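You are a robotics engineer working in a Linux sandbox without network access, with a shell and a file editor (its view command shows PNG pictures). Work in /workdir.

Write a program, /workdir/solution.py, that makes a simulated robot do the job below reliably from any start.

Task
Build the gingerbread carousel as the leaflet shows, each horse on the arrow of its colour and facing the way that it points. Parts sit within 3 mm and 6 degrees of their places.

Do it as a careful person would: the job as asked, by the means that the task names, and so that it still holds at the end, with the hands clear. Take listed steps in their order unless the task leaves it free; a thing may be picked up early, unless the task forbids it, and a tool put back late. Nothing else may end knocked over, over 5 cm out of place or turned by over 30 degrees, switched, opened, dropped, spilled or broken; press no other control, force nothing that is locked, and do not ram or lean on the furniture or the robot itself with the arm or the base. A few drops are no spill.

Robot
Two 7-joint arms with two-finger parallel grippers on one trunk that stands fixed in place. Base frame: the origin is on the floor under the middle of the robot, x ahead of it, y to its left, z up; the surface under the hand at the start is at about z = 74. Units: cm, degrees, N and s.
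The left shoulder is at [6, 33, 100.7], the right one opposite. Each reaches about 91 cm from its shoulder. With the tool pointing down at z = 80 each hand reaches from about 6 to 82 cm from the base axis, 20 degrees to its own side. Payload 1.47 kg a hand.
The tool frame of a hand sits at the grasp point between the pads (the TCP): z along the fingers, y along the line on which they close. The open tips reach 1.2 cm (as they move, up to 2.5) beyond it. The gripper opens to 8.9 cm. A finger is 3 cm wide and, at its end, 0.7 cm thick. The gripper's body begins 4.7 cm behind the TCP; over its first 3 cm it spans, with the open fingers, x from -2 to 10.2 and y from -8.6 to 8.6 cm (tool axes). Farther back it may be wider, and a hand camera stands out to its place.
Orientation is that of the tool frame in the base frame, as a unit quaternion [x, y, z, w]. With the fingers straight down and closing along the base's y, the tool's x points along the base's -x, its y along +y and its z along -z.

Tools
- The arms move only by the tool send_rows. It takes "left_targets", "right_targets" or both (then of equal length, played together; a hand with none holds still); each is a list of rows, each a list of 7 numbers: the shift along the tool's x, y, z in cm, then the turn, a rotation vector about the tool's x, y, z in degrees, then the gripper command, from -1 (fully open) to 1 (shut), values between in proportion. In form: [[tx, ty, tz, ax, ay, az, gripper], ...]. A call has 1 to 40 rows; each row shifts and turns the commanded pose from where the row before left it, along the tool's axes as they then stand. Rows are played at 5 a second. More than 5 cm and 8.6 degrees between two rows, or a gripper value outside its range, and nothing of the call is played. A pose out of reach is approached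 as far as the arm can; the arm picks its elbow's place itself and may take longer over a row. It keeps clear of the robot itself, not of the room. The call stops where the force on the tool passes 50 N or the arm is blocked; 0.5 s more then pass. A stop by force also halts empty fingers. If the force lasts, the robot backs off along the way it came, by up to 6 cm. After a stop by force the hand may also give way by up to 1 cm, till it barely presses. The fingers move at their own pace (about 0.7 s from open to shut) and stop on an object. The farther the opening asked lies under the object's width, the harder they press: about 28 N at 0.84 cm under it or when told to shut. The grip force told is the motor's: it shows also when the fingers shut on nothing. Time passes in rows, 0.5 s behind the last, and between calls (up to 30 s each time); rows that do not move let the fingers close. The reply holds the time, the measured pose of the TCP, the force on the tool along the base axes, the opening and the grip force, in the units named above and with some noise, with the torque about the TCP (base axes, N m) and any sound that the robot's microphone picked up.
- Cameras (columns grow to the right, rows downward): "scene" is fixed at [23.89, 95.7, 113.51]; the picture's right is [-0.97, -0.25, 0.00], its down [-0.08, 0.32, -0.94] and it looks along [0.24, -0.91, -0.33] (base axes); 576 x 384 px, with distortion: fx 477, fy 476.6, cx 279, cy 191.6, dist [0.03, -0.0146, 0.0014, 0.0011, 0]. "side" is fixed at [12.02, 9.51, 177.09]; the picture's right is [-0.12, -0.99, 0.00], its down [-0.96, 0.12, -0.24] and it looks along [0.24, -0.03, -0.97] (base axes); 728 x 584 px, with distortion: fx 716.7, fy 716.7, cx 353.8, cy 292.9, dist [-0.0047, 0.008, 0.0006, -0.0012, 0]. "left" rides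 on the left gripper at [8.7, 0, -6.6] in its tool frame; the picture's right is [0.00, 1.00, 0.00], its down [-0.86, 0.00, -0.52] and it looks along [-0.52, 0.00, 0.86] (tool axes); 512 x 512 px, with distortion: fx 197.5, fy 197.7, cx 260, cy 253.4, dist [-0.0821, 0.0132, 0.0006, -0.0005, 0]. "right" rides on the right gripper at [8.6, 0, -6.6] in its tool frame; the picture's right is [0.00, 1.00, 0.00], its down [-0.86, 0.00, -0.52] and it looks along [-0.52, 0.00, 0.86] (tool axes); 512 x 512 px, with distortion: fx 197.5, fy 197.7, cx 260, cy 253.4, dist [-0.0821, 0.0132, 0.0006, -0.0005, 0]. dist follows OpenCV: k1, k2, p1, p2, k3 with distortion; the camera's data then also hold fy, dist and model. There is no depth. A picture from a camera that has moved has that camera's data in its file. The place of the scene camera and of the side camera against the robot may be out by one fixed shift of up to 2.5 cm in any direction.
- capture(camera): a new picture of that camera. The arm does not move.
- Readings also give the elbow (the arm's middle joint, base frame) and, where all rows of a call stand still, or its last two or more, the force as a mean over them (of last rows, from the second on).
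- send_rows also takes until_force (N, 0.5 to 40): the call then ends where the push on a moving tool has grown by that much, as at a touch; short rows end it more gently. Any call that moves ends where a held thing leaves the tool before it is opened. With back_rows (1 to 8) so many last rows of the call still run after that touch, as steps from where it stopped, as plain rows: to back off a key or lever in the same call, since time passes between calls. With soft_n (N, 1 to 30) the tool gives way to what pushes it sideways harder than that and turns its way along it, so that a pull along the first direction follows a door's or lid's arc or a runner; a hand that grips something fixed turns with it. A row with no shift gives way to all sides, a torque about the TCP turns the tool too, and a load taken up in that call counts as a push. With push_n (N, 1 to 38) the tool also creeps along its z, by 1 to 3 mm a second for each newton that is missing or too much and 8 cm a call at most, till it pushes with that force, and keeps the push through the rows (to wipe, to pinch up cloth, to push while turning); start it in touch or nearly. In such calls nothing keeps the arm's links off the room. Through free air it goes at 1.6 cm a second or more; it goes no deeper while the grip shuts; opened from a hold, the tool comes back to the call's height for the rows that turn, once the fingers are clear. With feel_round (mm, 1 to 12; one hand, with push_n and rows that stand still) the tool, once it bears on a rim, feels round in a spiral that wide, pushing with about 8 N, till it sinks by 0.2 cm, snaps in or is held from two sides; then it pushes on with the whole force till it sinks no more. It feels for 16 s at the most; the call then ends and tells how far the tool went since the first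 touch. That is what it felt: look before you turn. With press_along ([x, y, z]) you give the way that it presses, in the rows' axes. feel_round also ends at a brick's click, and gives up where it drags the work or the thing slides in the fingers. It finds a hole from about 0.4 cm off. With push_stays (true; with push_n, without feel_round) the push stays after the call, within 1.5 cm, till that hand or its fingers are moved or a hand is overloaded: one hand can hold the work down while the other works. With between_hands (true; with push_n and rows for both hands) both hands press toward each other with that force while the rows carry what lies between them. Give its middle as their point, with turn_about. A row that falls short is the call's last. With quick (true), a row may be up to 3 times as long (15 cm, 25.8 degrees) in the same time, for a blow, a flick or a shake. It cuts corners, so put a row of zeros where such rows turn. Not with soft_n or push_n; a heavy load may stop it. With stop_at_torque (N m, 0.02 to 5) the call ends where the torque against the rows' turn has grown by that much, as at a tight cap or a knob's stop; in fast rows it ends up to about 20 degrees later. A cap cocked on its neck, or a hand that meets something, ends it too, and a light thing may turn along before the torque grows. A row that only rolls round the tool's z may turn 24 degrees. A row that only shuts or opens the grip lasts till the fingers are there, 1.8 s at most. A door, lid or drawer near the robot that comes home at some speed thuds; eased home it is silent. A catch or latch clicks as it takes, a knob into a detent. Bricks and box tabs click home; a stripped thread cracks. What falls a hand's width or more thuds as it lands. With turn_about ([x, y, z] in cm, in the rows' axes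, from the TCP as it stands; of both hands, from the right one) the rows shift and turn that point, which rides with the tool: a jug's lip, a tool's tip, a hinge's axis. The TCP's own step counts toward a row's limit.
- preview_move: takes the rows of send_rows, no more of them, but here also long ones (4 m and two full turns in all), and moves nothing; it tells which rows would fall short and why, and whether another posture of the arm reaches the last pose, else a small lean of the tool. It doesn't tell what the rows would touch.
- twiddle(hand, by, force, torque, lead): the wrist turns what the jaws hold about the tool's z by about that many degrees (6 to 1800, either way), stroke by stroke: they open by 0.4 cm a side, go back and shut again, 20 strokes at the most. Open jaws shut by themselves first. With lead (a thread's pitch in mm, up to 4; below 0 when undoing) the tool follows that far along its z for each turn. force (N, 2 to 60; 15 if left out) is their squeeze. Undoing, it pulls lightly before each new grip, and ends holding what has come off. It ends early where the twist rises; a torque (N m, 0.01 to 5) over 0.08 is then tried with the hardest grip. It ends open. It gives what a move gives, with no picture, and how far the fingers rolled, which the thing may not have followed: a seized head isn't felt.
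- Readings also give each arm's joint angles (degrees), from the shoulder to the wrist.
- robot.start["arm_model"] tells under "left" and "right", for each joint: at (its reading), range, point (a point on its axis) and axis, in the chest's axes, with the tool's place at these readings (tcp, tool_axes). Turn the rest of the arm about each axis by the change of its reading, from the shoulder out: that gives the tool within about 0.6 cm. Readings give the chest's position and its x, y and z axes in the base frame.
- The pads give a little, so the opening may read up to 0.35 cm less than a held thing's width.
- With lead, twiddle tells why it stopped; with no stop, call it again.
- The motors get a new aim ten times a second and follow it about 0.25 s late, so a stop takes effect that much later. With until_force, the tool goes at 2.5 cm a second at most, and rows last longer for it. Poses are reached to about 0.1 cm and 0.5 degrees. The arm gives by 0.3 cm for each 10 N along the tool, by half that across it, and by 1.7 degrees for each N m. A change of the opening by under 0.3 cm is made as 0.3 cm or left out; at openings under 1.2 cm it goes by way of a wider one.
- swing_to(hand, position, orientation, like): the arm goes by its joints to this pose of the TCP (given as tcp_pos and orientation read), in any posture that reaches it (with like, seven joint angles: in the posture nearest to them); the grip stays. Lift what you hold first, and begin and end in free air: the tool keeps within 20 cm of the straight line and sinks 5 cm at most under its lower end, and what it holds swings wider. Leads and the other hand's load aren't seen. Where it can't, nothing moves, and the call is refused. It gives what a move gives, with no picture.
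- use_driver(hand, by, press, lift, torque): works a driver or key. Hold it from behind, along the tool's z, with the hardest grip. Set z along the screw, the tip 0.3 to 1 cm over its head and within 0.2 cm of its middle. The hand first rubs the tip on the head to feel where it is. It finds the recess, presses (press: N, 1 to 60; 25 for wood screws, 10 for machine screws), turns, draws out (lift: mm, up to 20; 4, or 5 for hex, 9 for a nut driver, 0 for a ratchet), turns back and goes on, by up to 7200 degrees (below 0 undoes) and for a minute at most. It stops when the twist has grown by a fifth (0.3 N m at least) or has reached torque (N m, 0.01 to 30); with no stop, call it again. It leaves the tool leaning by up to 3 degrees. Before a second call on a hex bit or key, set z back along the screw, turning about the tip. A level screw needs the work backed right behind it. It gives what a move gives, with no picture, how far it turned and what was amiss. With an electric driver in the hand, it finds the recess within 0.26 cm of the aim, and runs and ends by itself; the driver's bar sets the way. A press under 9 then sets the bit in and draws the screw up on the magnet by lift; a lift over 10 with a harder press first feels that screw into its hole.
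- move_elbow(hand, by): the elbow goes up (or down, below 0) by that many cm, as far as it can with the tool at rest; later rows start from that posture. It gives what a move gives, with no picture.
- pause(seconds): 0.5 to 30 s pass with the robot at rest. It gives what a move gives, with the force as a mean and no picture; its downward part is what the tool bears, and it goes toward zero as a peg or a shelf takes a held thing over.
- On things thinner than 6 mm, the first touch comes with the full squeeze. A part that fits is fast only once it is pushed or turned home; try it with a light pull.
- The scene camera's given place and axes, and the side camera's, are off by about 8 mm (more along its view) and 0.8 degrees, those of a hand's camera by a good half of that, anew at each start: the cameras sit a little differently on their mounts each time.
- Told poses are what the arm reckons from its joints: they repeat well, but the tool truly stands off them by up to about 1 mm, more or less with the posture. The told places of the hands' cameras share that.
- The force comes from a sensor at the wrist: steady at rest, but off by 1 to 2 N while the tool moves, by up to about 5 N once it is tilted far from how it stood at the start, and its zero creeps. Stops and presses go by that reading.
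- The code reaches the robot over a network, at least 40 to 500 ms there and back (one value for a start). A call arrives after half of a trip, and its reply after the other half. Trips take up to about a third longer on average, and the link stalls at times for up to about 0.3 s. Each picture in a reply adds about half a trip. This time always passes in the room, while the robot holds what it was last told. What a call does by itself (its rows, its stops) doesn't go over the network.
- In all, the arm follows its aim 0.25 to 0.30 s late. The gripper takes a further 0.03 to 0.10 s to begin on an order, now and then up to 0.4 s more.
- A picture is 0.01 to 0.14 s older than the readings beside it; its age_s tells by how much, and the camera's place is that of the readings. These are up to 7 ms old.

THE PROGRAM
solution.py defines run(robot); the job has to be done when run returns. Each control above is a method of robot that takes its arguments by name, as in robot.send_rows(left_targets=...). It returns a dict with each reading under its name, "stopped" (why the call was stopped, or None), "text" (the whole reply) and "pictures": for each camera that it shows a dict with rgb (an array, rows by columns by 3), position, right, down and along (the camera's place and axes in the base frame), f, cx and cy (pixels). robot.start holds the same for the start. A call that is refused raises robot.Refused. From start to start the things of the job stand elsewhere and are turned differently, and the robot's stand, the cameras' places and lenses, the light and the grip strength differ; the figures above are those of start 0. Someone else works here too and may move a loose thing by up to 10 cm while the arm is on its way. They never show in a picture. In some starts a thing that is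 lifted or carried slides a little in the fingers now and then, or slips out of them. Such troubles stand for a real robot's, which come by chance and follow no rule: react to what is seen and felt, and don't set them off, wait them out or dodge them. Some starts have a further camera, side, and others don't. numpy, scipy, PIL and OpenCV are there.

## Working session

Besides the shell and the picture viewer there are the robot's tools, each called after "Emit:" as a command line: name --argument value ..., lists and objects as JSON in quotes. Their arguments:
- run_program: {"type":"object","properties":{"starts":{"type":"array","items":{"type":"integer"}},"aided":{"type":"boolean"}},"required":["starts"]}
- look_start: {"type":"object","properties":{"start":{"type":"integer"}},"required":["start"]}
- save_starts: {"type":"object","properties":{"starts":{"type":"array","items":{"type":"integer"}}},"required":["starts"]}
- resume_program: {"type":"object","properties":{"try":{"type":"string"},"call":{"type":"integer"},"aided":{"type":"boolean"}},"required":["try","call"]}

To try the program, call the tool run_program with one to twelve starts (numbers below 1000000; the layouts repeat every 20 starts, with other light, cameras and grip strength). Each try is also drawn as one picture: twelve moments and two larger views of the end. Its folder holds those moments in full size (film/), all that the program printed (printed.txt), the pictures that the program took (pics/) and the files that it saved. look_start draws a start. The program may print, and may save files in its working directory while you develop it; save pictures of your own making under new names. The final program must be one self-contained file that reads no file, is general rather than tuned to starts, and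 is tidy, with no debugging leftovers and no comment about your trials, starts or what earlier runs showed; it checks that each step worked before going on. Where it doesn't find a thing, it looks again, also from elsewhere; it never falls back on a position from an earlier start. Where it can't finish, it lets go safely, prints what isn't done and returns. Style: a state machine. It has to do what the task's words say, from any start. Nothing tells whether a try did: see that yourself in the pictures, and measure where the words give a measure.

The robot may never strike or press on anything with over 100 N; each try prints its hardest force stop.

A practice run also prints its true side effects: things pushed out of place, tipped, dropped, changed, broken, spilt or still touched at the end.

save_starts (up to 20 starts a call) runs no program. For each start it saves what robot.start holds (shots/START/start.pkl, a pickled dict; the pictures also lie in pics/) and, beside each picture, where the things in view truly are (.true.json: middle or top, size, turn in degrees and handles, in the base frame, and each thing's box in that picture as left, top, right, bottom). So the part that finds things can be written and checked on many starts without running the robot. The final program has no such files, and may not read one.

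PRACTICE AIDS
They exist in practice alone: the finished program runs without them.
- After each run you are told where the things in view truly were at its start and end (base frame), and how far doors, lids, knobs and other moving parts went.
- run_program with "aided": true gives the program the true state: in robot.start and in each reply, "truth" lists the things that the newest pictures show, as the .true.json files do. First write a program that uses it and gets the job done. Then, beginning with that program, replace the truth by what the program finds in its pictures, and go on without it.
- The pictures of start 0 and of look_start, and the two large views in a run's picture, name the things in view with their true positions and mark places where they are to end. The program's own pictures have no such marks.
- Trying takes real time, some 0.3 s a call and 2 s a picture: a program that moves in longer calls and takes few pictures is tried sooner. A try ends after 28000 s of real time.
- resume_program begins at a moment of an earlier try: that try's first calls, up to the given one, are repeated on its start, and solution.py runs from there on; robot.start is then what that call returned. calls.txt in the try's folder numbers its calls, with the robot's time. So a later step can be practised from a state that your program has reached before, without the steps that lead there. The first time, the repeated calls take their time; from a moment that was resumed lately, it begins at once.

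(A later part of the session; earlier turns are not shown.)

```bash
cd /workdir; ls; wc -l src/*.py; cat mk.sh; cat rc.sh; cat sm.sh; cat tr.sh
```

```text
a.txt
b.txt
ba0.py
ba1.py
cal0.pkl
cal1.pkl
cal8.pkl
dev.py
devrun.py
devx.py
e1.py
e2.py
e3.py
e4.py
e5.py
e6.py
e7.py
e8.py
e9.py
ed.py
extra.py
hook_drop.py
lib.py
mk.sh
others.pkl
pics
rc.sh
runs
shape.py
shots
sm.sh
solution.py
src
src_v10
src_v11
src_v6
src_v7
src_v8
src_v9
start0
sticks.pkl
t.py
t2.py
t3.py
tr.sh
util.py
v
x1.py
xlib.py
  185 src/a_head.py
  105 src/b_models.py
  350 src/c_vision.py
  216 src/d_motion.py
  869 src/e_job.py
 1725 total
# sh mk.sh [run n state [extra.py]]
cd /workdir; cat src/*.py dev.py devrun.py > solution.py
if [ -n "$2" ]; then python -c "
import pickle,zlib,base64
S=pickle.load(open('runs/$1/states.pkl','rb'))[$2,'$3']
print('STATE=',base64.b64encode(zlib.compress(pickle.dumps(S))))" >> solution.py; fi
[ -f extra.py ] && cat extra.py >> solution.py
python -c "import ast;ast.parse(open('solution.py').read())"
# sh rc.sh RUN : recovery events
grep -E "DROPPED|MISHAP|heard|Error|^== (lost|search|inspect|plan_righting|pick_up|set_down|back_out|approach .* -> choose|take .* -> choose|check .* -> search|choose .* lean [1-9])" runs/$1/trace.txt | sed -e 's/  */ /g; s/ cpu [0-9.]*//; s/ \[(.*//; s/^== //; s/\(\.[0-9]\)[0-9]*/\1/g; s/ horse//' | grep -v "^lost" | cut -c1-${2:-120}
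# sh sm.sh RUN : unusual events of a run
python - "$1" <<'P'
import re,sys
L=open(f'/workdir/runs/{sys.argv[1]}/trace.txt').read().split('\n')
usual={'find_base':'calibrate_cameras','calibrate_cameras':'choose','choose':'approach','approach':'take','take':'carry','carry':'line_up','line_up':'enter','enter':'sink','sink':'release','release':'check','check':'choose'}
g0=None;last=[]
for i,l in enumerate(L):
    if l.startswith('=='):
        a=l.split()[1]; b=l.split('-> ')[1].split()[0]
        m=re.search(r'grasp \[(.*?)\] tilt ([\d.]+)',l); odd=usual.get(a)!=b or (a=='choose' and 'lean 0' not in l)
        if m:
            g=[float(x) for x in m[1].split()]+[float(m[2])]
            if a!='take' and g0 and (max(abs(x-y) for x,y in zip(g[:3],g0))>.25 or abs(g[3]-g0[3])>2.5): odd=True
            g0=g
        if odd: print(re.sub(' +',' ',l)[:135])
        if a=='check' and re.search('roof|cone|star',l): print('   ',re.sub(' +',' ',L[i-1])[:140])
    elif 'MISHAP' in l or 'heard' in l or ('stopped' in l and not re.search(r'\[(enter|sink)',l)) or 'Error' in l or 'DROPPED' in l: print(re.sub(' +',' ',l)[:190])
P
# sh tr.sh RUN FROM TO [width]
awk -v a=${2:-0} -v b=${3:-99999} '/^#/{n=substr($1,2)+0} n>=a&&n<=b' runs/$1/trace.txt | sed -e 's/send_rows //; s/  */ /g; s/until_force/uf/; s/\[\([a-z_]*\) [a-z ]*\]/\1/; s/stopped in row \([0-9]*\) ([a-z ]*): the force on the tool changed.\{0,16\}/STOP\1 /' | cut -c1-${4:-150}
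```

```bash
cd /workdir; cat src/a_head.py src/b_models.py
```

```text
"""Builds the gingerbread carousel.

Each hand camera is first calibrated on the carousel's base. Every part is then found by its
colours, measured by fitting a solid model to the edges in the pictures, gripped lightly, measured
again in the fingers and lowered into its seat under a force guard. Units: cm, degrees, N.
"""
from collections import namedtuple

import cv2
import numpy as np
from scipy.ndimage import gaussian_filter1d, map_coordinates
from scipy.optimize import least_squares
from scipy.spatial import ConvexHull
from scipy.spatial.transform import Rotation


# ---------------------------------------------------------------------------------- geometry

def pose(place=(0, 0, 0), rotation=None):
    """A 4 x 4 rigid transform."""
    T = np.eye(4)
    T[:3, 3] = place
    if rotation is not None:
        T[:3, :3] = rotation.as_matrix()
    return T


def turn(axes, *angles):
    return pose(rotation=Rotation.from_euler(axes, angles if len(angles) > 1 else angles[0], degrees=True))


def upright(place, yaw=0.0):
    return pose(place) @ turn('z', yaw)


def pointing_down(place, yaw, pitch=0.0, roll=0.0):
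    """A tool pose with the fingers down and the camera's side toward yaw."""
    return upright(place, yaw) @ turn('XYX', 180, -pitch, roll)


def step(six):
    """The transform of a shift (cm) and a rotation vector (degrees)."""
    return pose(six[:3], Rotation.from_rotvec(six[3:], degrees=True))


def unstep(T):
    return np.r_[T[:3, 3], Rotation.from_matrix(T[:3, :3]).as_rotvec(degrees=True)]


def inverse(T):
    return np.linalg.inv(T)


def apply(T, points):
    return np.asarray(points, float) @ T[:3, :3].T + T[:3, 3]


def shifted(T, by):
    return pose(by) @ T


def raised(T, by):
    return shifted(T, (0, 0, by))


def at_height(T, height):
    return raised(T, height - T[2, 3])


def levelled(T, axes, within=5):
    """T, turned so that one of the given axes is plumb, if it nearly is."""
    for axis in T[:3, axes].T:
        if abs(axis[2]) > np.cos(np.radians(within)):
            return pose(T[:3, 3], Rotation.from_rotvec(np.cross(axis, (0, 0, np.sign(axis[2])))) * Rotation.from_matrix(T[:3, :3]))
    return T


def yaw_of(T):
    return np.degrees(np.arctan2(T[1, 0], T[0, 0]))


def pitch_of(tool):
    """How far a tool leans toward its camera's side."""
    return -np.degrees(np.arcsin(tool[2, 0]))


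def tilt_of(T):
    return np.degrees(np.arccos(min(1.0, abs(T[2, 2]))))


def wrap(angle):
    return (angle + 180) % 360 - 180


def apart(A, B):
    """The level distance between two poses."""
    return np.linalg.norm(A[:2, 3] - B[:2, 3])


def unit(vectors):
    return vectors / np.linalg.norm(vectors, axis=-1, keepdims=True)


def lattice(*axes):
    return np.stack(np.meshgrid(*axes, indexing='ij'), -1).reshape(-1, len(axes))


def span(reach, pitch):
    count = int(round(reach / pitch))
    return np.arange(-count, count + 1) * pitch


class Solid:
    """A convex piece of a model. Its colour may be None (any); a mute piece only hides others."""

    def __init__(self, colour, points, mute=False):
        hull = ConvexHull(points)
        facet, corner = np.nonzero(hull.neighbors > np.arange(len(hull.neighbors))[:, None])
        self.colour, self.mute = colour, mute
        self.points = hull.points[hull.vertices]
        self.centre = self.points.mean(0)
        self.radius = np.linalg.norm(self.points - self.centre, axis=1).max()
        self.facets = hull.equations
        self.planes = np.unique(hull.equations.round(6), axis=0)
        self.sides = np.c_[facet, hull.neighbors[facet, corner]]
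        self.ends = hull.points[hull.simplices[facet[:, None], (corner[:, None] + [1, 2]) % 3]]

    def outline(self, eye, spacing):
        """Points along the silhouette seen from eye, and the outward directions across the view."""
        facing = self.facets[:, :3] @ eye + self.facets[:, 3] > 0
        ends = self.ends[facing[self.sides[:, 0]] != facing[self.sides[:, 1]]]
        if not len(ends):
            return np.zeros((0, 3)), np.zeros((0, 3))
        across = np.cross(ends[:, 1] - ends[:, 0], unit(ends.mean(1) - eye))
        lengths = np.linalg.norm(across, axis=1)
        total = np.cumsum(lengths)
        marks = np.arange(spacing / 2, total[-1], spacing)
        which = np.searchsorted(total, marks)
        share = ((total[which] - marks) / lengths[which])[:, None]
        points = ends[which, 0] * share + ends[which, 1] * (1 - share)
        outward = unit(across[which])
        return points, outward * np.sign(np.sum(outward * (points - self.centre), 1))[:, None]

    def ranges(self, eye, rays):
        """How far each ray from eye runs till it meets the piece (inf if it misses)."""
        ranges = np.full(len(rays), np.inf)
        near = np.linalg.norm(np.cross(rays, self.centre - eye), axis=1) < self.radius
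        slope = rays[near] @ self.planes[:, :3].T + 1e-12
        crossing = -(self.planes[:, :3] @ eye + self.planes[:, 3]) / slope
        enter = np.where(slope < 0, crossing, 0).max(1, initial=0)
        leave = np.where(slope > 0, crossing, np.inf).min(1)
        ranges[near] = np.where(enter < leave, enter, np.inf)
        return ranges


def inner_points(pieces, count=50):
    """Points spread through some pieces of a model."""
    random = np.random.default_rng(0)
    sizes, points = np.array([piece.radius ** 2 for piece in pieces]), []
    for piece in random.choice(pieces, count, p=sizes / sizes.sum()):
        a, b = random.choice(piece.points, 2)
        point = a + random.beta(0.4, 0.4) * (b - a)
        points.append(point - 0.12 * unit(point - piece.centre + 1e-6))
    return np.array(points)


def lathe(profile, at=(0, 0), sides=32):
    """The corners of a body of revolution with the given (radius, height) profile."""
    angles = (np.arange(sides) + 0.5) * 2 * np.pi / sides
    return [(at[0] + r * np.cos(a), at[1] + r * np.sin(a), z) for r, z in profile for a in angles]


def disc(radius, low, high, at=(0, 0), sides=32):
    return lathe([(radius, low), (radius, high)], at, sides)


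def slab(outline, thickness):
    """The corners of an upright plate with the given (x, z) outline."""
    return [(x, y, z) for x, z in outline for y in (-thickness / 2, thickness / 2)]


def box(xs, ys, zs):
    return lattice(xs, ys, zs)


# ---------------------------------------------------------------------------- the kit's parts

ARROW_COLOURS = ('yellow', 'purple', 'pink', 'blue', 'green')
HOLES = [turn('z', 72 * k) @ pose((7.8, 0, 0)) for k in range(5)]
SLOTS = [turn('z', 72 * k + 36) @ upright((6.4, 0, 0), 90) for k in range(5)]


def base_model(colours):
    """The base, with its origin in the middle of its top."""
    model = [Solid('brown', disc(9.4, -1.5, 0), mute=True), Solid(None, disc(1.84, 0, 0.002))]
    for hole, slot, colour in zip(HOLES, SLOTS, colours):
        head = [(x, y, z) for x, y in ((1.8, -1.5), (1.8, 1.5), (3.22, 0)) for z in (0, 0.066)]
        model += [Solid('dark', disc(0.52, 0, 0.002, hole[:2, 3], 16)),
                  Solid(colour, apply(slot, box((-1.92, 1.8), (-1.11, 1.11), (0, 0.066)))),
                  Solid(colour, apply(slot, head)),
                  Solid('dark', apply(slot, box((-1.53, 1.53), (-0.43, 0.43), (0.066, 0.068))))]
    return model


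def horse_model(colour):
    """A horse that faces +x, with its origin under the middle of its foot."""
    dough = [
        [(-1.3, 0), (1.3, 0), (1.48, 0.2), (1.48, 1.93), (-1.48, 1.93), (-1.48, 0.2)],
        [(-1.46, 1.93), (-0.95, 1.93), (-0.76, 3.0), (-1.43, 2.73)],
        [(-1.43, 2.73), (-0.76, 3.0), (-1.83, 3.53)],
        [(0.61, 1.93), (1.22, 1.93), (1.22, 3.0), (0.61, 3.0)],
        [(1.75, 2.43), (2.02, 2.55), (1.88, 3.5), (1.55, 3.7), (1.55, 3.03)],
        [(-0.76, 3.0), (-0.1, 2.88), (1.55, 3.03), (1.55, 4.24), (-1.52, 4.24), (-1.83, 3.53)],
        [(-2.5, 3.0), (-2.35, 2.96), (-1.83, 3.53), (-1.52, 4.24), (-2.11, 4.38), (-2.5, 3.66)],
        [(0.47, 4.24), (1.55, 4.24), (1.88, 5.57), (1.73, 6.0), (1.48, 5.8), (0.8, 5.2)],
        [(1.55, 4.65), (2.36, 4.26), (2.51, 4.6), (2.25, 5.12), (1.88, 5.57), (1.5, 5.2)]]
    icing = [[(-1.11, 4.4), (0.45, 4.38), (0.43, 4.26), (-1.1, 4.26)],
             [(-1.1, 4.26), (0.43, 4.26), (0.3, 3.48), (-0.4, 3.15), (-1.01, 3.46)],
             [(0.45, 4.55), (0.8, 4.48), (1.07, 5.03), (0.72, 5.43)],
             [(1.07, 5.03), (1.55, 5.46), (1.42, 5.85), (0.72, 5.43)]]
    return [Solid('brown', slab(part, 0.8)) for part in dough] + [Solid(colour, slab(part, 0.9)) for part in icing]


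def star_model():
    """The star in the x-z plane, with its origin at the end of its pin."""
    corners = [((0.83 if k % 2 else 1.67) * np.sin(k * np.pi / 5), 3.6 + (0.83 if k % 2 else 1.67) * np.cos(k * np.pi / 5))
               for k in range(10)]
    rays = [[corners[k - 1], corners[k], corners[k + 1], (0, 3.6)] for k in range(0, 10, 2)]
    return [Solid('yellow', slab(ray, 0.8)) for ray in rays] + [Solid(None, lathe([(0.13, 0), (0.26, 0.15), (0.26, 2.8)], sides=12))]


def piping(start, end):
    """A line of white icing on the roof, between two (radius, angle) places."""
    a, b = (radius * np.array([np.cos(np.radians(angle)), np.sin(np.radians(angle))]) for radius, angle in (start, end))
    side = 0.1 * unit(b - a)[::-1] * [1, -1]
    return Solid('white', [(*corner, z) for corner in (a - side, a + side, b - side, b + side) for z in (0.85, 0.99)])


def roof_model():
    """The roof, with its origin in the middle of its underside."""
    model = [Solid('brown', disc(9.5, 0, 0.85, sides=72)), Solid('brown', disc(2.0, 0.85, 2.45)), Solid(None, disc(0.7, 2.45, 2.452))]
    model += [Solid(None, disc(0.65, 0.85, 0.852, hole[:2, 3], 20)) for hole in HOLES]
    model += [piping((3.0, angle), (6.18, angle)) for angle in range(0, 360, 72)]
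    return model + [piping((9.21, angle), (8.9, angle + half)) for angle in range(0, 360, 18) for half in (-9, 9)]


def column_model():
    model = [Solid('tan', lathe([(1.68, 0), (1.8, 0.15), (1.8, 2.55)]))]
    for ring in 2.68 + 1.53 * np.arange(5):
        model += [Solid('white', disc(1.91, ring - 0.125, ring + 0.125)), Solid('tan', disc(1.8, ring + 0.125, min(ring + 1.405, 9.6)))]
    return model + [Solid('tan', lathe([(0.55, 9.6), (0.55, 10.3), (0.3, 10.8)], sides=16))]


def stripe_patch(start, first):
    """An eighth of a turn of a stick's red spiral, which rises by 4.5 cm a turn from the angle start."""
    return Solid('red', [apply(turn('z', start + angle), (0.503, 0, np.clip(angle / 80 + side, 0.15, 11.45)))
                         for angle in first + np.array([0, 22.5, 45]) for side in (-0.38, 0.38)])


STICK = [Solid('candy', lathe([(0.35, 0), (0.5, 0.15), (0.5, 11.45), (0.35, 11.6)], sides=16))]
STRIPED_STICK = STICK + [stripe_patch(start, first) for start in (0, 180) for first in np.arange(11.25, 900, 45)]
GUMDROP = [Solid('green', lathe([(1.11, 0), (1.11, 1.2), (0.87, 1.85), (0.4, 2.14), (0.05, 2.19)]))]
CONE = [Solid('tan', lathe([(2.54, 0), (2.62, 0.1), (2.62, 1.45), (2.45, 2.18), (0.71, 5.62)])),
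        Solid('dark', disc(0.28, 5.62, 5.622, sides=12))]
STAR, ROOF, COLUMN = star_model(), roof_model(), column_model()

# Plainer shapes for the search, in the colours that the parts blur to from afar.
PLAIN_STICK = [Solid('striped', disc(0.49, 0, 11.6, sides=12))]
PLAIN_COLUMN = [Solid('wafer', disc(1.85, 0, 9.6))]
PLAIN_ROOF = [Solid('brown', disc(8.9, 0.75, 0.85)), Solid('brown', disc(2.0, 0.85, 2.45))]
PLAIN_ROOF += [Solid('white', disc(0.65, 0.85, 0.852, hole[:2, 3], 12)) for hole in HOLES]


def finger_reach(opening):
    """How far the fingertips lie beyond the TCP."""
    return float(np.interp(opening, [1, 4, 7, 8.9], [2.5, 2.3, 1.85, 1.2]))


def hand_model(opening):
    """The gripper and its camera in the tool frame."""
    tip, half = finger_reach(opening), opening / 2
    model = [box((-3, 3.4), (-5.8, 5.8), (-20, -5.2)), box((-6, -3), (-2, 2), (-14, -7.3))]
    for side in (-1, 1):
        link = [(half + 0.2, tip - 4), (half + 1.5, tip - 4), (5.8 + 0.32 * opening, tip - 6.5), (5.8, -5.5), (1.2, -5.5)]
        model += [box((-1.52, 1.52), (side * half, side * (half + 0.72)), (tip - 3.9, tip)),
                  box((-0.95, 0.95), (side * half, side * (half + 1.45)), (tip - 4.2, tip - 0.8)),
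                  [(x, side * y, z) for x in (-1.35, 1.35) for y, z in link]]
    return [Solid('dark', points) for points in model]
```

```bash
cd /workdir; cat src/c_vision.py
```

```text
# ------------------------------------------------------------------------------------ vision

# Hue (middle, half width) and the least and greatest saturation of each colour.
COLOURS = {
    'brown': (22, 8, 0.52, 1.1), 'tan': (35, 6, 0.49, 0.8), 'wafer': (34, 6, 0.25, 0.8), 'yellow': (52, 12, 0.40, 1.1),
    'green': (125, 35, 0.27, 1.1), 'blue': (213, 25, 0.30, 1.1), 'purple': (275, 28, 0.25, 1.1),
    'pink': (333, 20, 0.25, 0.66), 'red': (0, 13, 0.40, 1.1), 'rosy': (0, 13, 0.17, 1.1), 'white': (0, 360, -1, 0.25),
}
LOOKALIKES = {'rosy': ('candy', 'pink', 'purple', 'blue'), 'pink': ('candy', 'pink'), 'wafer': ('tan',)}


def ramp(values, width):
    return np.clip(0.5 + values / width, 0, 1)


def colour_cast(rgb):
    """The tint that the camera gives to white, from the palest of the picture's bright places."""
    pixels = cv2.resize(rgb[:300], None, fx=0.25, fy=0.25, interpolation=cv2.INTER_AREA).reshape(-1, 3) + 1
    value = pixels.max(1)
    pixels = pixels[(value >= min(np.percentile(value, 40), 200)) & (value < 255)]
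    paleness = pixels.min(1) / pixels.max(1)
    pixels = pixels[paleness >= np.percentile(paleness, 75)]
    return np.median(pixels / pixels.mean(1, keepdims=True), axis=0)


class View:
    """One picture. mount is the camera's true pose against the one that the robot tells."""

    def __init__(self, picture, mount=np.eye(4), offset=(0, 0, 0), cast=None):
        axes = np.c_[picture['right'], picture['down'], picture['along']]
        self.told = pose(np.add(picture['position'], offset), Rotation.from_matrix(axes))
        self.pose = self.told @ mount
        self.focal = np.array([picture['f'], picture.get('fy', picture['f'])])
        self.middle = np.array([picture['cx'], picture['cy']])
        self.distortion = picture.get('dist', np.zeros(5))
        rgb = np.asarray(picture['rgb'], np.float32)
        self.cast = colour_cast(rgb) if cast is None else cast
        self.rgb = (rgb / self.cast * 215 / np.percentile(rgb.max(2), 88)).astype(np.float32)
        self.masks, self.others, self.open_rows = {}, [], len(self.rgb)

    @property
    def eye(self):
        return self.pose[:3, 3]

    def project(self, points):
        local = (points - self.eye) @ self.pose[:3, :3]
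        x, y = np.moveaxis(local[..., :2] / np.maximum(local[..., 2:], 1e-3), -1, 0)
        k1, k2, p1, p2, k3 = self.distortion
        r = np.minimum(x * x + y * y, 5.0)
        gain = 1 + r * (k1 + r * (k2 + r * k3))
        bent = np.stack([x * gain + 2 * p1 * x * y + p2 * (r + 2 * x * x),
                         y * gain + 2 * p2 * x * y + p1 * (r + 2 * y * y)], -1)
        return bent * self.focal + self.middle

    def shows(self, pixels, margin=4):
        return np.all((pixels > margin) & (pixels < np.array(self.rgb.shape[1::-1]) - 1 - margin), -1)

    def mask(self, colour):
        """How well each pixel has the colour, from 0 to 1."""
        if colour not in self.masks:
            hsv = cv2.cvtColor(cv2.GaussianBlur(self.rgb, (0, 0), 0.6) / 255, cv2.COLOR_RGB2HSV)
            hue, saturation, value = np.moveaxis(hsv, -1, 0)
            if colour == 'dark':
                mask = ramp(0.27 - value, 0.2)
            elif colour == 'striped':
                red, green, blue = np.moveaxis(cv2.GaussianBlur(self.rgb, (0, 0), 1.2) + 25, -1, 0)
                mask = ramp(np.log(red * blue / green ** 2) - 0.06, 0.08) * ramp(red / blue - 1.05, 0.1) * ramp(25 - abs(wrap(hue)), 10)
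            elif colour == 'candy':
                mask = np.maximum(self.mask('red'), self.mask('white'))
            else:
                middle, half, least, most = COLOURS[colour]
                mask = (ramp(half - abs(wrap(hue - middle)), 0.5 * half) * ramp(saturation - least, 0.12)
                        * ramp(most - saturation, 0.12) * ramp(value - (0.25 if colour == 'white' else 0.08), 0.08))
            self.masks[colour] = mask.astype(np.float32)
        return self.masks[colour]

    def match(self, colours, pixels):
        """How well pixels[i] (any shape) have colours[i]; 0.5 where the colour is None."""
        result = np.full(pixels.shape[:-1], 0.5)
        for colour in set(colours) - {None}:
            rows = colours == colour
            result[rows] = sample(self.mask(colour), pixels[rows])
        return result


def sample(image, pixels):
    return map_coordinates(image, [pixels[..., 1], pixels[..., 0]], order=1)


def first_hit(model, eye, rays):
    """For each ray, the index of the first piece of the model that it meets (-1: none), and how far."""
    ranges = np.array([piece.ranges(eye, rays) for piece in model] + [np.full(len(rays), 1e6)])
    index = ranges.argmin(0)
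    return np.where(index == len(model), -1, index), ranges.min(0)


def in_sight(view, points, others):
    """Which points the view sees past its own hand and these other (model, pose) pairs."""
    seen = np.ones(len(points), bool)
    for model, T in [*others, *view.others]:
        eye, local = apply(inverse(T), view.eye), apply(inverse(T), points)
        seen &= first_hit(model, eye, unit(local - eye))[1] > np.linalg.norm(local - eye, axis=1) - 0.3
    return seen


class Contour:
    """The edges of a model that a view should show, in the model's frame.

    others lists further (model, pose) pairs that may stand in the way.
    """

    def __init__(self, view, model, T, others=(), spacing=1.5):
        eye = apply(inverse(T), view.eye)
        self.view, self.pixel = view, np.linalg.norm(eye - model[0].centre) / view.focal[0]
        lines = [(i, *piece.outline(eye, spacing * self.pixel)) for i, piece in enumerate(model) if not piece.mute]
        owner = np.concatenate([np.full(len(points), i) for i, points, _ in lines])
        points, outward = (np.vstack([line[k] for line in lines]) for k in (1, 2))
        colours = np.array([piece.colour for piece in model] + ['none'], object)
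        depth = np.linalg.norm(points - eye, axis=1)
        inner, _ = first_hit(model, eye, unit(points - 0.7 * self.pixel * outward - eye))
        keep = (inner == owner) & view.shows(view.project(apply(T, points)))
        probes = unit(points + 0.7 * self.pixel * outward - eye)
        outer, outer_depth = first_hit(model, eye, probes)
        keep &= (colours[outer] != colours[owner]) & (outer_depth > depth - 1.0)
        for side in (-2, 2):
            keep &= in_sight(view, apply(T, points + side * self.pixel * outward), others)
        self.points, self.outward, self.colours = points[keep], outward[keep], colours[owner][keep]

    def contrast(self, poses, margin=1.5):
        """For each pose, the sum over the edges of how much more of their colour lies inside than outside."""
        sides = self.points[:, None] + np.array([-1, 1])[:, None] * margin * self.pixel * self.outward[:, None]
        scores = []
        for batch in np.array_split(poses, len(poses) // 50 + 1):
            world = np.moveaxis(sides.reshape(-1, 3) @ batch[:, :3, :3].swapaxes(1, 2) + batch[:, None, :3, 3], 0, 1)
            match = self.view.match(self.colours, self.view.project(world).reshape(len(sides), 2, len(batch), 2))
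            scores.append((match[:, 0] - match[:, 1]).sum(0))
        return np.concatenate(scores)

    def seek(self, T, reach):
        """Finds the picture's edge near each point, within reach pixels along the normal."""
        view = self.view
        start = view.project(apply(T, self.points))
        tangent = np.cross(self.outward, unit(self.points - apply(inverse(T), view.eye)))
        along = unit(view.project(apply(T, self.points + 0.01 * tangent)) - start)
        self.normal = along[:, ::-1] * [1, -1]
        self.normal *= np.sign(np.sum(self.normal * (view.project(apply(T, self.points + 0.01 * self.outward)) - start), 1))[:, None]
        offsets = span(reach + 2, 0.25)
        line = start[:, None] + offsets[:, None] * self.normal[:, None]
        strip = line[:, :, None] + np.array([-0.8, 0, 0.8])[:, None] * along[:, None, None]
        rgb = np.stack([sample(view.rgb[..., c], strip) for c in range(3)], -1)
        across = gaussian_filter1d(rgb.mean(2), 2.4, axis=1, order=1, mode='nearest') * 4
        sideways = gaussian_filter1d(rgb[:, :, 2] - rgb[:, :, 0], 2.4, axis=1, mode='nearest') / 1.6
        strength = np.linalg.norm(across, axis=2)
        match = view.match(self.colours, line)
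        merit = (strength - np.linalg.norm(sideways, axis=2))[:, 6:-6]
        merit *= (0.3 + match[:, :-12]) * (1.3 - match[:, 12:]) * np.exp(-0.5 * (offsets[6:-6] / (reach + 0.5)) ** 2)
        before, peak, after = strength[:, 5:-7], strength[:, 6:-6], strength[:, 7:-5]
        merit *= (peak >= before) & (peak >= after)
        best = np.arange(len(merit)), merit.argmax(1)
        a, b, c = before[best], peak[best], after[best]
        offset = offsets[6:-6][best[1]] + 0.25 * np.clip((a - c) / (2 * (a - 2 * b + c) - 1e-9), -1, 1)
        self.found = start + offset[:, None] * self.normal
        self.weight = np.clip(merit[best] / 8, 0, 1) * (b > 3)

    def errors(self, T):
        return np.sum((self.view.project(apply(T, self.points)) - self.found) * self.normal, 1)


class Fit:
    """A pose of a model, refined till its edges lie on those of the views.

    slack says how far (cm, degrees) the truth may lie from the guess, along and about the axes of
    pivot (the model's own if left out); 0 holds a freedom fixed. met is the number of the
    model's edge points that were met, and support their share.
    """
    NOISE, SWELL = 0.6, 0.04    # the scatter of edges (pixels), and how much too fat or thin (cm) a model may be

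    def __init__(self, views, model, guess, slack, others=(), pivot=None, reaches=(3, 2, 1.5)):
        pivot = guess if pivot is None else pivot
        slack, change, rest = np.r_[slack, self.SWELL], np.zeros(7), inverse(pivot) @ guess
        free = np.flatnonzero(slack)
        for reach in reaches:
            contours = [Contour(view, model, pivot @ step(change[:6]) @ rest, others) for view in views]
            for contour in contours:
                contour.seek(pivot @ step(change[:6]) @ rest, reach)
            weight = np.concatenate([contour.weight for contour in contours])

            def errors(x):
                return np.concatenate([contour.errors(pivot @ step(x[:6]) @ rest) + x[6] / contour.pixel for contour in contours])

            for scale in (reach / 2, reach / 3, reach / 4, reach / 4):
                error = errors(change)
                slope = np.array([errors(change + 0.01 * np.eye(7)[k]) - error for k in free]).T / 0.01
                trust = weight / (1 + (error / scale) ** 2) / self.NOISE ** 2
                information = slope.T @ (slope * trust[:, None]) + np.diag(slack[free] ** -2)
                change[free] -= np.linalg.solve(information, slope.T @ (trust * error) + change[free] / slack[free] ** 2)
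        self.pose, self.change, self.contours, self.count = pivot @ step(change[:6]) @ rest, change, contours, len(weight)
        self.spread = np.linalg.inv(information)[:-1, :-1]
        self.met = float(np.sum(np.sqrt(weight) * (abs(errors(change)) < 0.8)))
        self.support = self.met / max(self.count, 12)


def best_pose(views, model, guess, changes, others=(), pivot=None, margin=1.5):
    """Of the changes to guess, the one whose outline best parts the model's colours, and its score (1 at most)."""
    pivot = guess if pivot is None else pivot
    moves = np.tile(np.eye(4), (len(changes), 1, 1))
    moves[:, :3, :3], moves[:, :3, 3] = Rotation.from_rotvec(changes[:, 3:], degrees=True).as_matrix(), changes[:, :3]
    poses = pivot @ moves @ inverse(pivot) @ guess
    contours = [Contour(view, model, guess, others, spacing=2.5) for view in views]
    scores = sum(contour.contrast(poses, margin) for contour in contours)
    return poses[scores.argmax()], float(scores.max() / max(10, sum(len(contour.points) for contour in contours)))


def level_changes(reach, pitch, yaws=(0,)):
    return lattice(span(reach, pitch), span(reach, pitch), [0], [0], [0], yaws)


GRID_X, GRID_Y = np.arange(12, 80, 0.4), np.arange(-70, 70, 0.4)


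def likely_places(views, marks, height, spacing):
    """Places on the table, best first, where the views show a thing's marks.

    A mark is (colour, height over the thing's origin, radius of a ring, share of it in that colour);
    a share below 0 counts against the place.
    """
    total, seen = 0, 0
    for view in views:
        score, inside = 0, True
        for colour, z, radius, share in marks:
            pixels = view.project(lattice(GRID_X, GRID_Y, [height + z])).reshape(len(GRID_X), len(GRID_Y), 2)
            ring = abs(np.hypot(*np.meshgrid(*[span(radius + 0.8, 0.4)] * 2)) - radius) < 0.25 + 0.11 * radius
            score += np.minimum(cv2.filter2D(sample(view.mask(colour), pixels), -1, ring / ring.sum()) / share, 1.5)
            inside &= view.shows(pixels) & (pixels[..., 1] < view.open_rows)
        total, seen = total + inside * np.minimum(score / sum(mark[3] > 0 for mark in marks), 1.2), seen + inside
    score = cv2.GaussianBlur(total / (seen + 0.3), (0, 0), 0.7)
    places = []
    while score.max() > 0.25 and len(places) < 14:
        i, j = np.unravel_index(score.argmax(), score.shape)
        places.append(np.array([GRID_X[i], GRID_Y[j], height]))
        score[np.hypot(GRID_X[:, None] - GRID_X[i], GRID_Y - GRID_Y[j]) < spacing] = 0
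    return places


class Clue:
    """Where a view shows some colours, apart from the known (model, pose) pairs. The first colour is the telling one."""

    def __init__(self, view, colours, known):
        taken, self.level = np.zeros((2, *view.rgb.shape[:2]), np.float32)
        pieces = [(piece.colour, apply(T, piece.points)) for model, T in known for piece in model]
        for colour, points in sorted(pieces, key=lambda piece: piece[1][:, 2].mean()):
            ahead = points[unit(points - view.eye) @ view.pose[:3, 2] > 0.2]
            if len(ahead):
                outline = cv2.convexHull(view.project(ahead).round().astype(np.int32))
                cv2.fillConvexPoly(self.level, outline, float(points[:, 2].mean()))
                cv2.fillConvexPoly(taken, outline, float(colour in LOOKALIKES.get(colours[0], colours[:1])))
        taken[int(view.open_rows):] = 1
        self.view, self.clear = view, 1 - cv2.dilate(taken, np.ones((5, 5)))
        self.masks = [view.mask(colour) * self.clear for colour in colours]
        if colours[0] == 'rosy':        # a stick's stripes are run together, and thin fringes dropped
            self.masks[0] = np.tanh(4 * cv2.GaussianBlur(cv2.medianBlur(self.masks[0], 3), (0, 0), 3.5))

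    def at(self, image, points):
        """The image's values where the view shows these points; 0 if they are hidden or outside it."""
        column, row = np.moveaxis(np.clip(self.view.project(points) + 1.5, 0, np.add(image.shape[::-1], 1)).astype(int), -1, 0)
        return np.pad(image, 1)[row, column] * (np.pad(self.level, 1)[row, column] < points[..., 2] + 0.5)


def blobs(clues, points, size):
    """Of the points, those at which two or more views agree on a patch of the telling colour of about this size, best first."""
    votes, seen = [], 0
    for clue in clues:
        width = size * clue.view.focal[0] / (clue.view.eye[2] - points[:, 2].min()) / 3
        patch = cv2.GaussianBlur(clue.masks[0], (0, 0), width) - cv2.GaussianBlur(clue.masks[0], (0, 0), 4 * width)
        votes.append(clue.at(np.sqrt(np.maximum(patch, 0)), points))
        seen += clue.at(clue.clear, points)
    score, places = (np.sum(votes, 0) - np.max(votes, 0)) / np.maximum(seen, 2), []
    while score.max() > 0.1 and len(places) < 5:
        places.append(points[score.argmax()])
        score[np.linalg.norm(points[:, :2] - places[-1][:2], axis=1) < 3] = 0
    return places


def tumbled_poses(clues, samples, place, floor):
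    """Poses, best first, that put a thing's sample points (an array for each colour) where the views show their colours.

    Many poses near the place climb side by side, so that rival poses survive. The view that agrees best counts least.
    """
    random, middle = np.random.default_rng(0), samples[0].mean(0)
    images = [[cv2.GaussianBlur(mask + 0.4 * (1 - clue.clear), (0, 0), 1) - 0.4 for mask in clue.masks] for clue in clues]

    def score(turns, places):
        total = 0
        for k, group in enumerate(samples):
            points = np.einsum('nij,kj->nki', turns.as_matrix(), group - middle) + places[:, None]
            votes = np.sort([clue.at(image[k], points).mean(1) for clue, image in zip(clues, images)], axis=0)
            total += np.average(votes, 0, [1] * (len(votes) - 1) + [0.25]) / (1 + k)
            total -= 0.2 * np.maximum(floor - points[..., 2].min(1), 0)
        return total

    turns = Rotation.random(8000, random)
    places = place + random.normal(0, 0.4, (8000, 3)) - turns.apply(random.choice(samples[0] - middle, 8000)) * random.random((8000, 1))
    best = np.argsort(-score(turns, places))[:150]
    for width in np.geomspace(1, 0.06, 16):
        kept, noise = np.repeat(best, 12), random.normal(0, width, (len(best) * 12, 6))
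        noise[::12] = 0
        turns, places = Rotation.from_rotvec(0.25 * noise[:, 3:]) * turns[kept], places[kept] + 0.6 * noise[:, :3]
        scores = score(turns, places)
        best = 12 * np.arange(len(best)) + scores.reshape(-1, 12).argmax(1)
    return [pose(places[k], turns[k]) @ pose(-middle) for k in best[np.argsort(-scores[best])]]


def arrow_ring(view, place):
    """How far (cm) the arrows round a place are from an even ring, the base's pose, and their colours in order.

    The base's x axis runs through the first hole after the green arrow.
    """
    ground = lattice(span(10, 0.2), span(10, 0.2), [0])
    ground = place + ground[np.linalg.norm(ground, axis=1) < 10]
    weights = np.array([sample(view.mask(colour), view.project(ground)) > 0.7 for colour in ARROW_COLOURS])
    if weights.sum(1).min() < 40:
        return np.inf, None, None
    spots = np.array([np.median(ground[weight], axis=0) for weight in weights])
    centre = spots.mean(0)
    angles = np.degrees(np.arctan2(*(spots - centre).T[1::-1]))
    order = np.argsort((angles - angles[ARROW_COLOURS.index('green')] - 1) % 360)
    offsets = angles[order] - 72 * np.arange(5) - 40
    base = upright(centre, offsets[0] + wrap(offsets - offsets[0]).mean())
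    misses = [np.linalg.norm(apply(base @ slot, (0.45, 0, 0)) - spot) for slot, spot in zip(SLOTS, spots[order])]
    return np.mean(misses), base, [ARROW_COLOURS[k] for k in order]


def calibrate(views, base):
    """The camera's mount and the base's pose that explain where each view sees the base.

    Each view comes with the base's pose as fitted in that view alone.
    """
    def errors(x):
        mount, T = step(x[:6]), upright(x[6:9], x[9])
        rows = [x[:6] / [0.5, 0.5, 0.5, 0.5, 0.5, 0.5]]
        for view, fit in views:
            seen = view.told @ mount @ inverse(view.pose) @ fit.pose
            spread = fit.spread + np.diag([0.03] * 3 + [0.06] * 3) ** 2
            rows.append(np.linalg.solve(np.linalg.cholesky(spread), unstep(inverse(seen) @ T)))
        return np.concatenate(rows)

    result = least_squares(errors, np.r_[np.zeros(6), base[:3, 3], yaw_of(base)], loss='soft_l1', f_scale=2.0)
    return step(result.x[:6]), upright(result.x[6:9], result.x[9]), np.sqrt(np.mean(result.fun[6:] ** 2))
```

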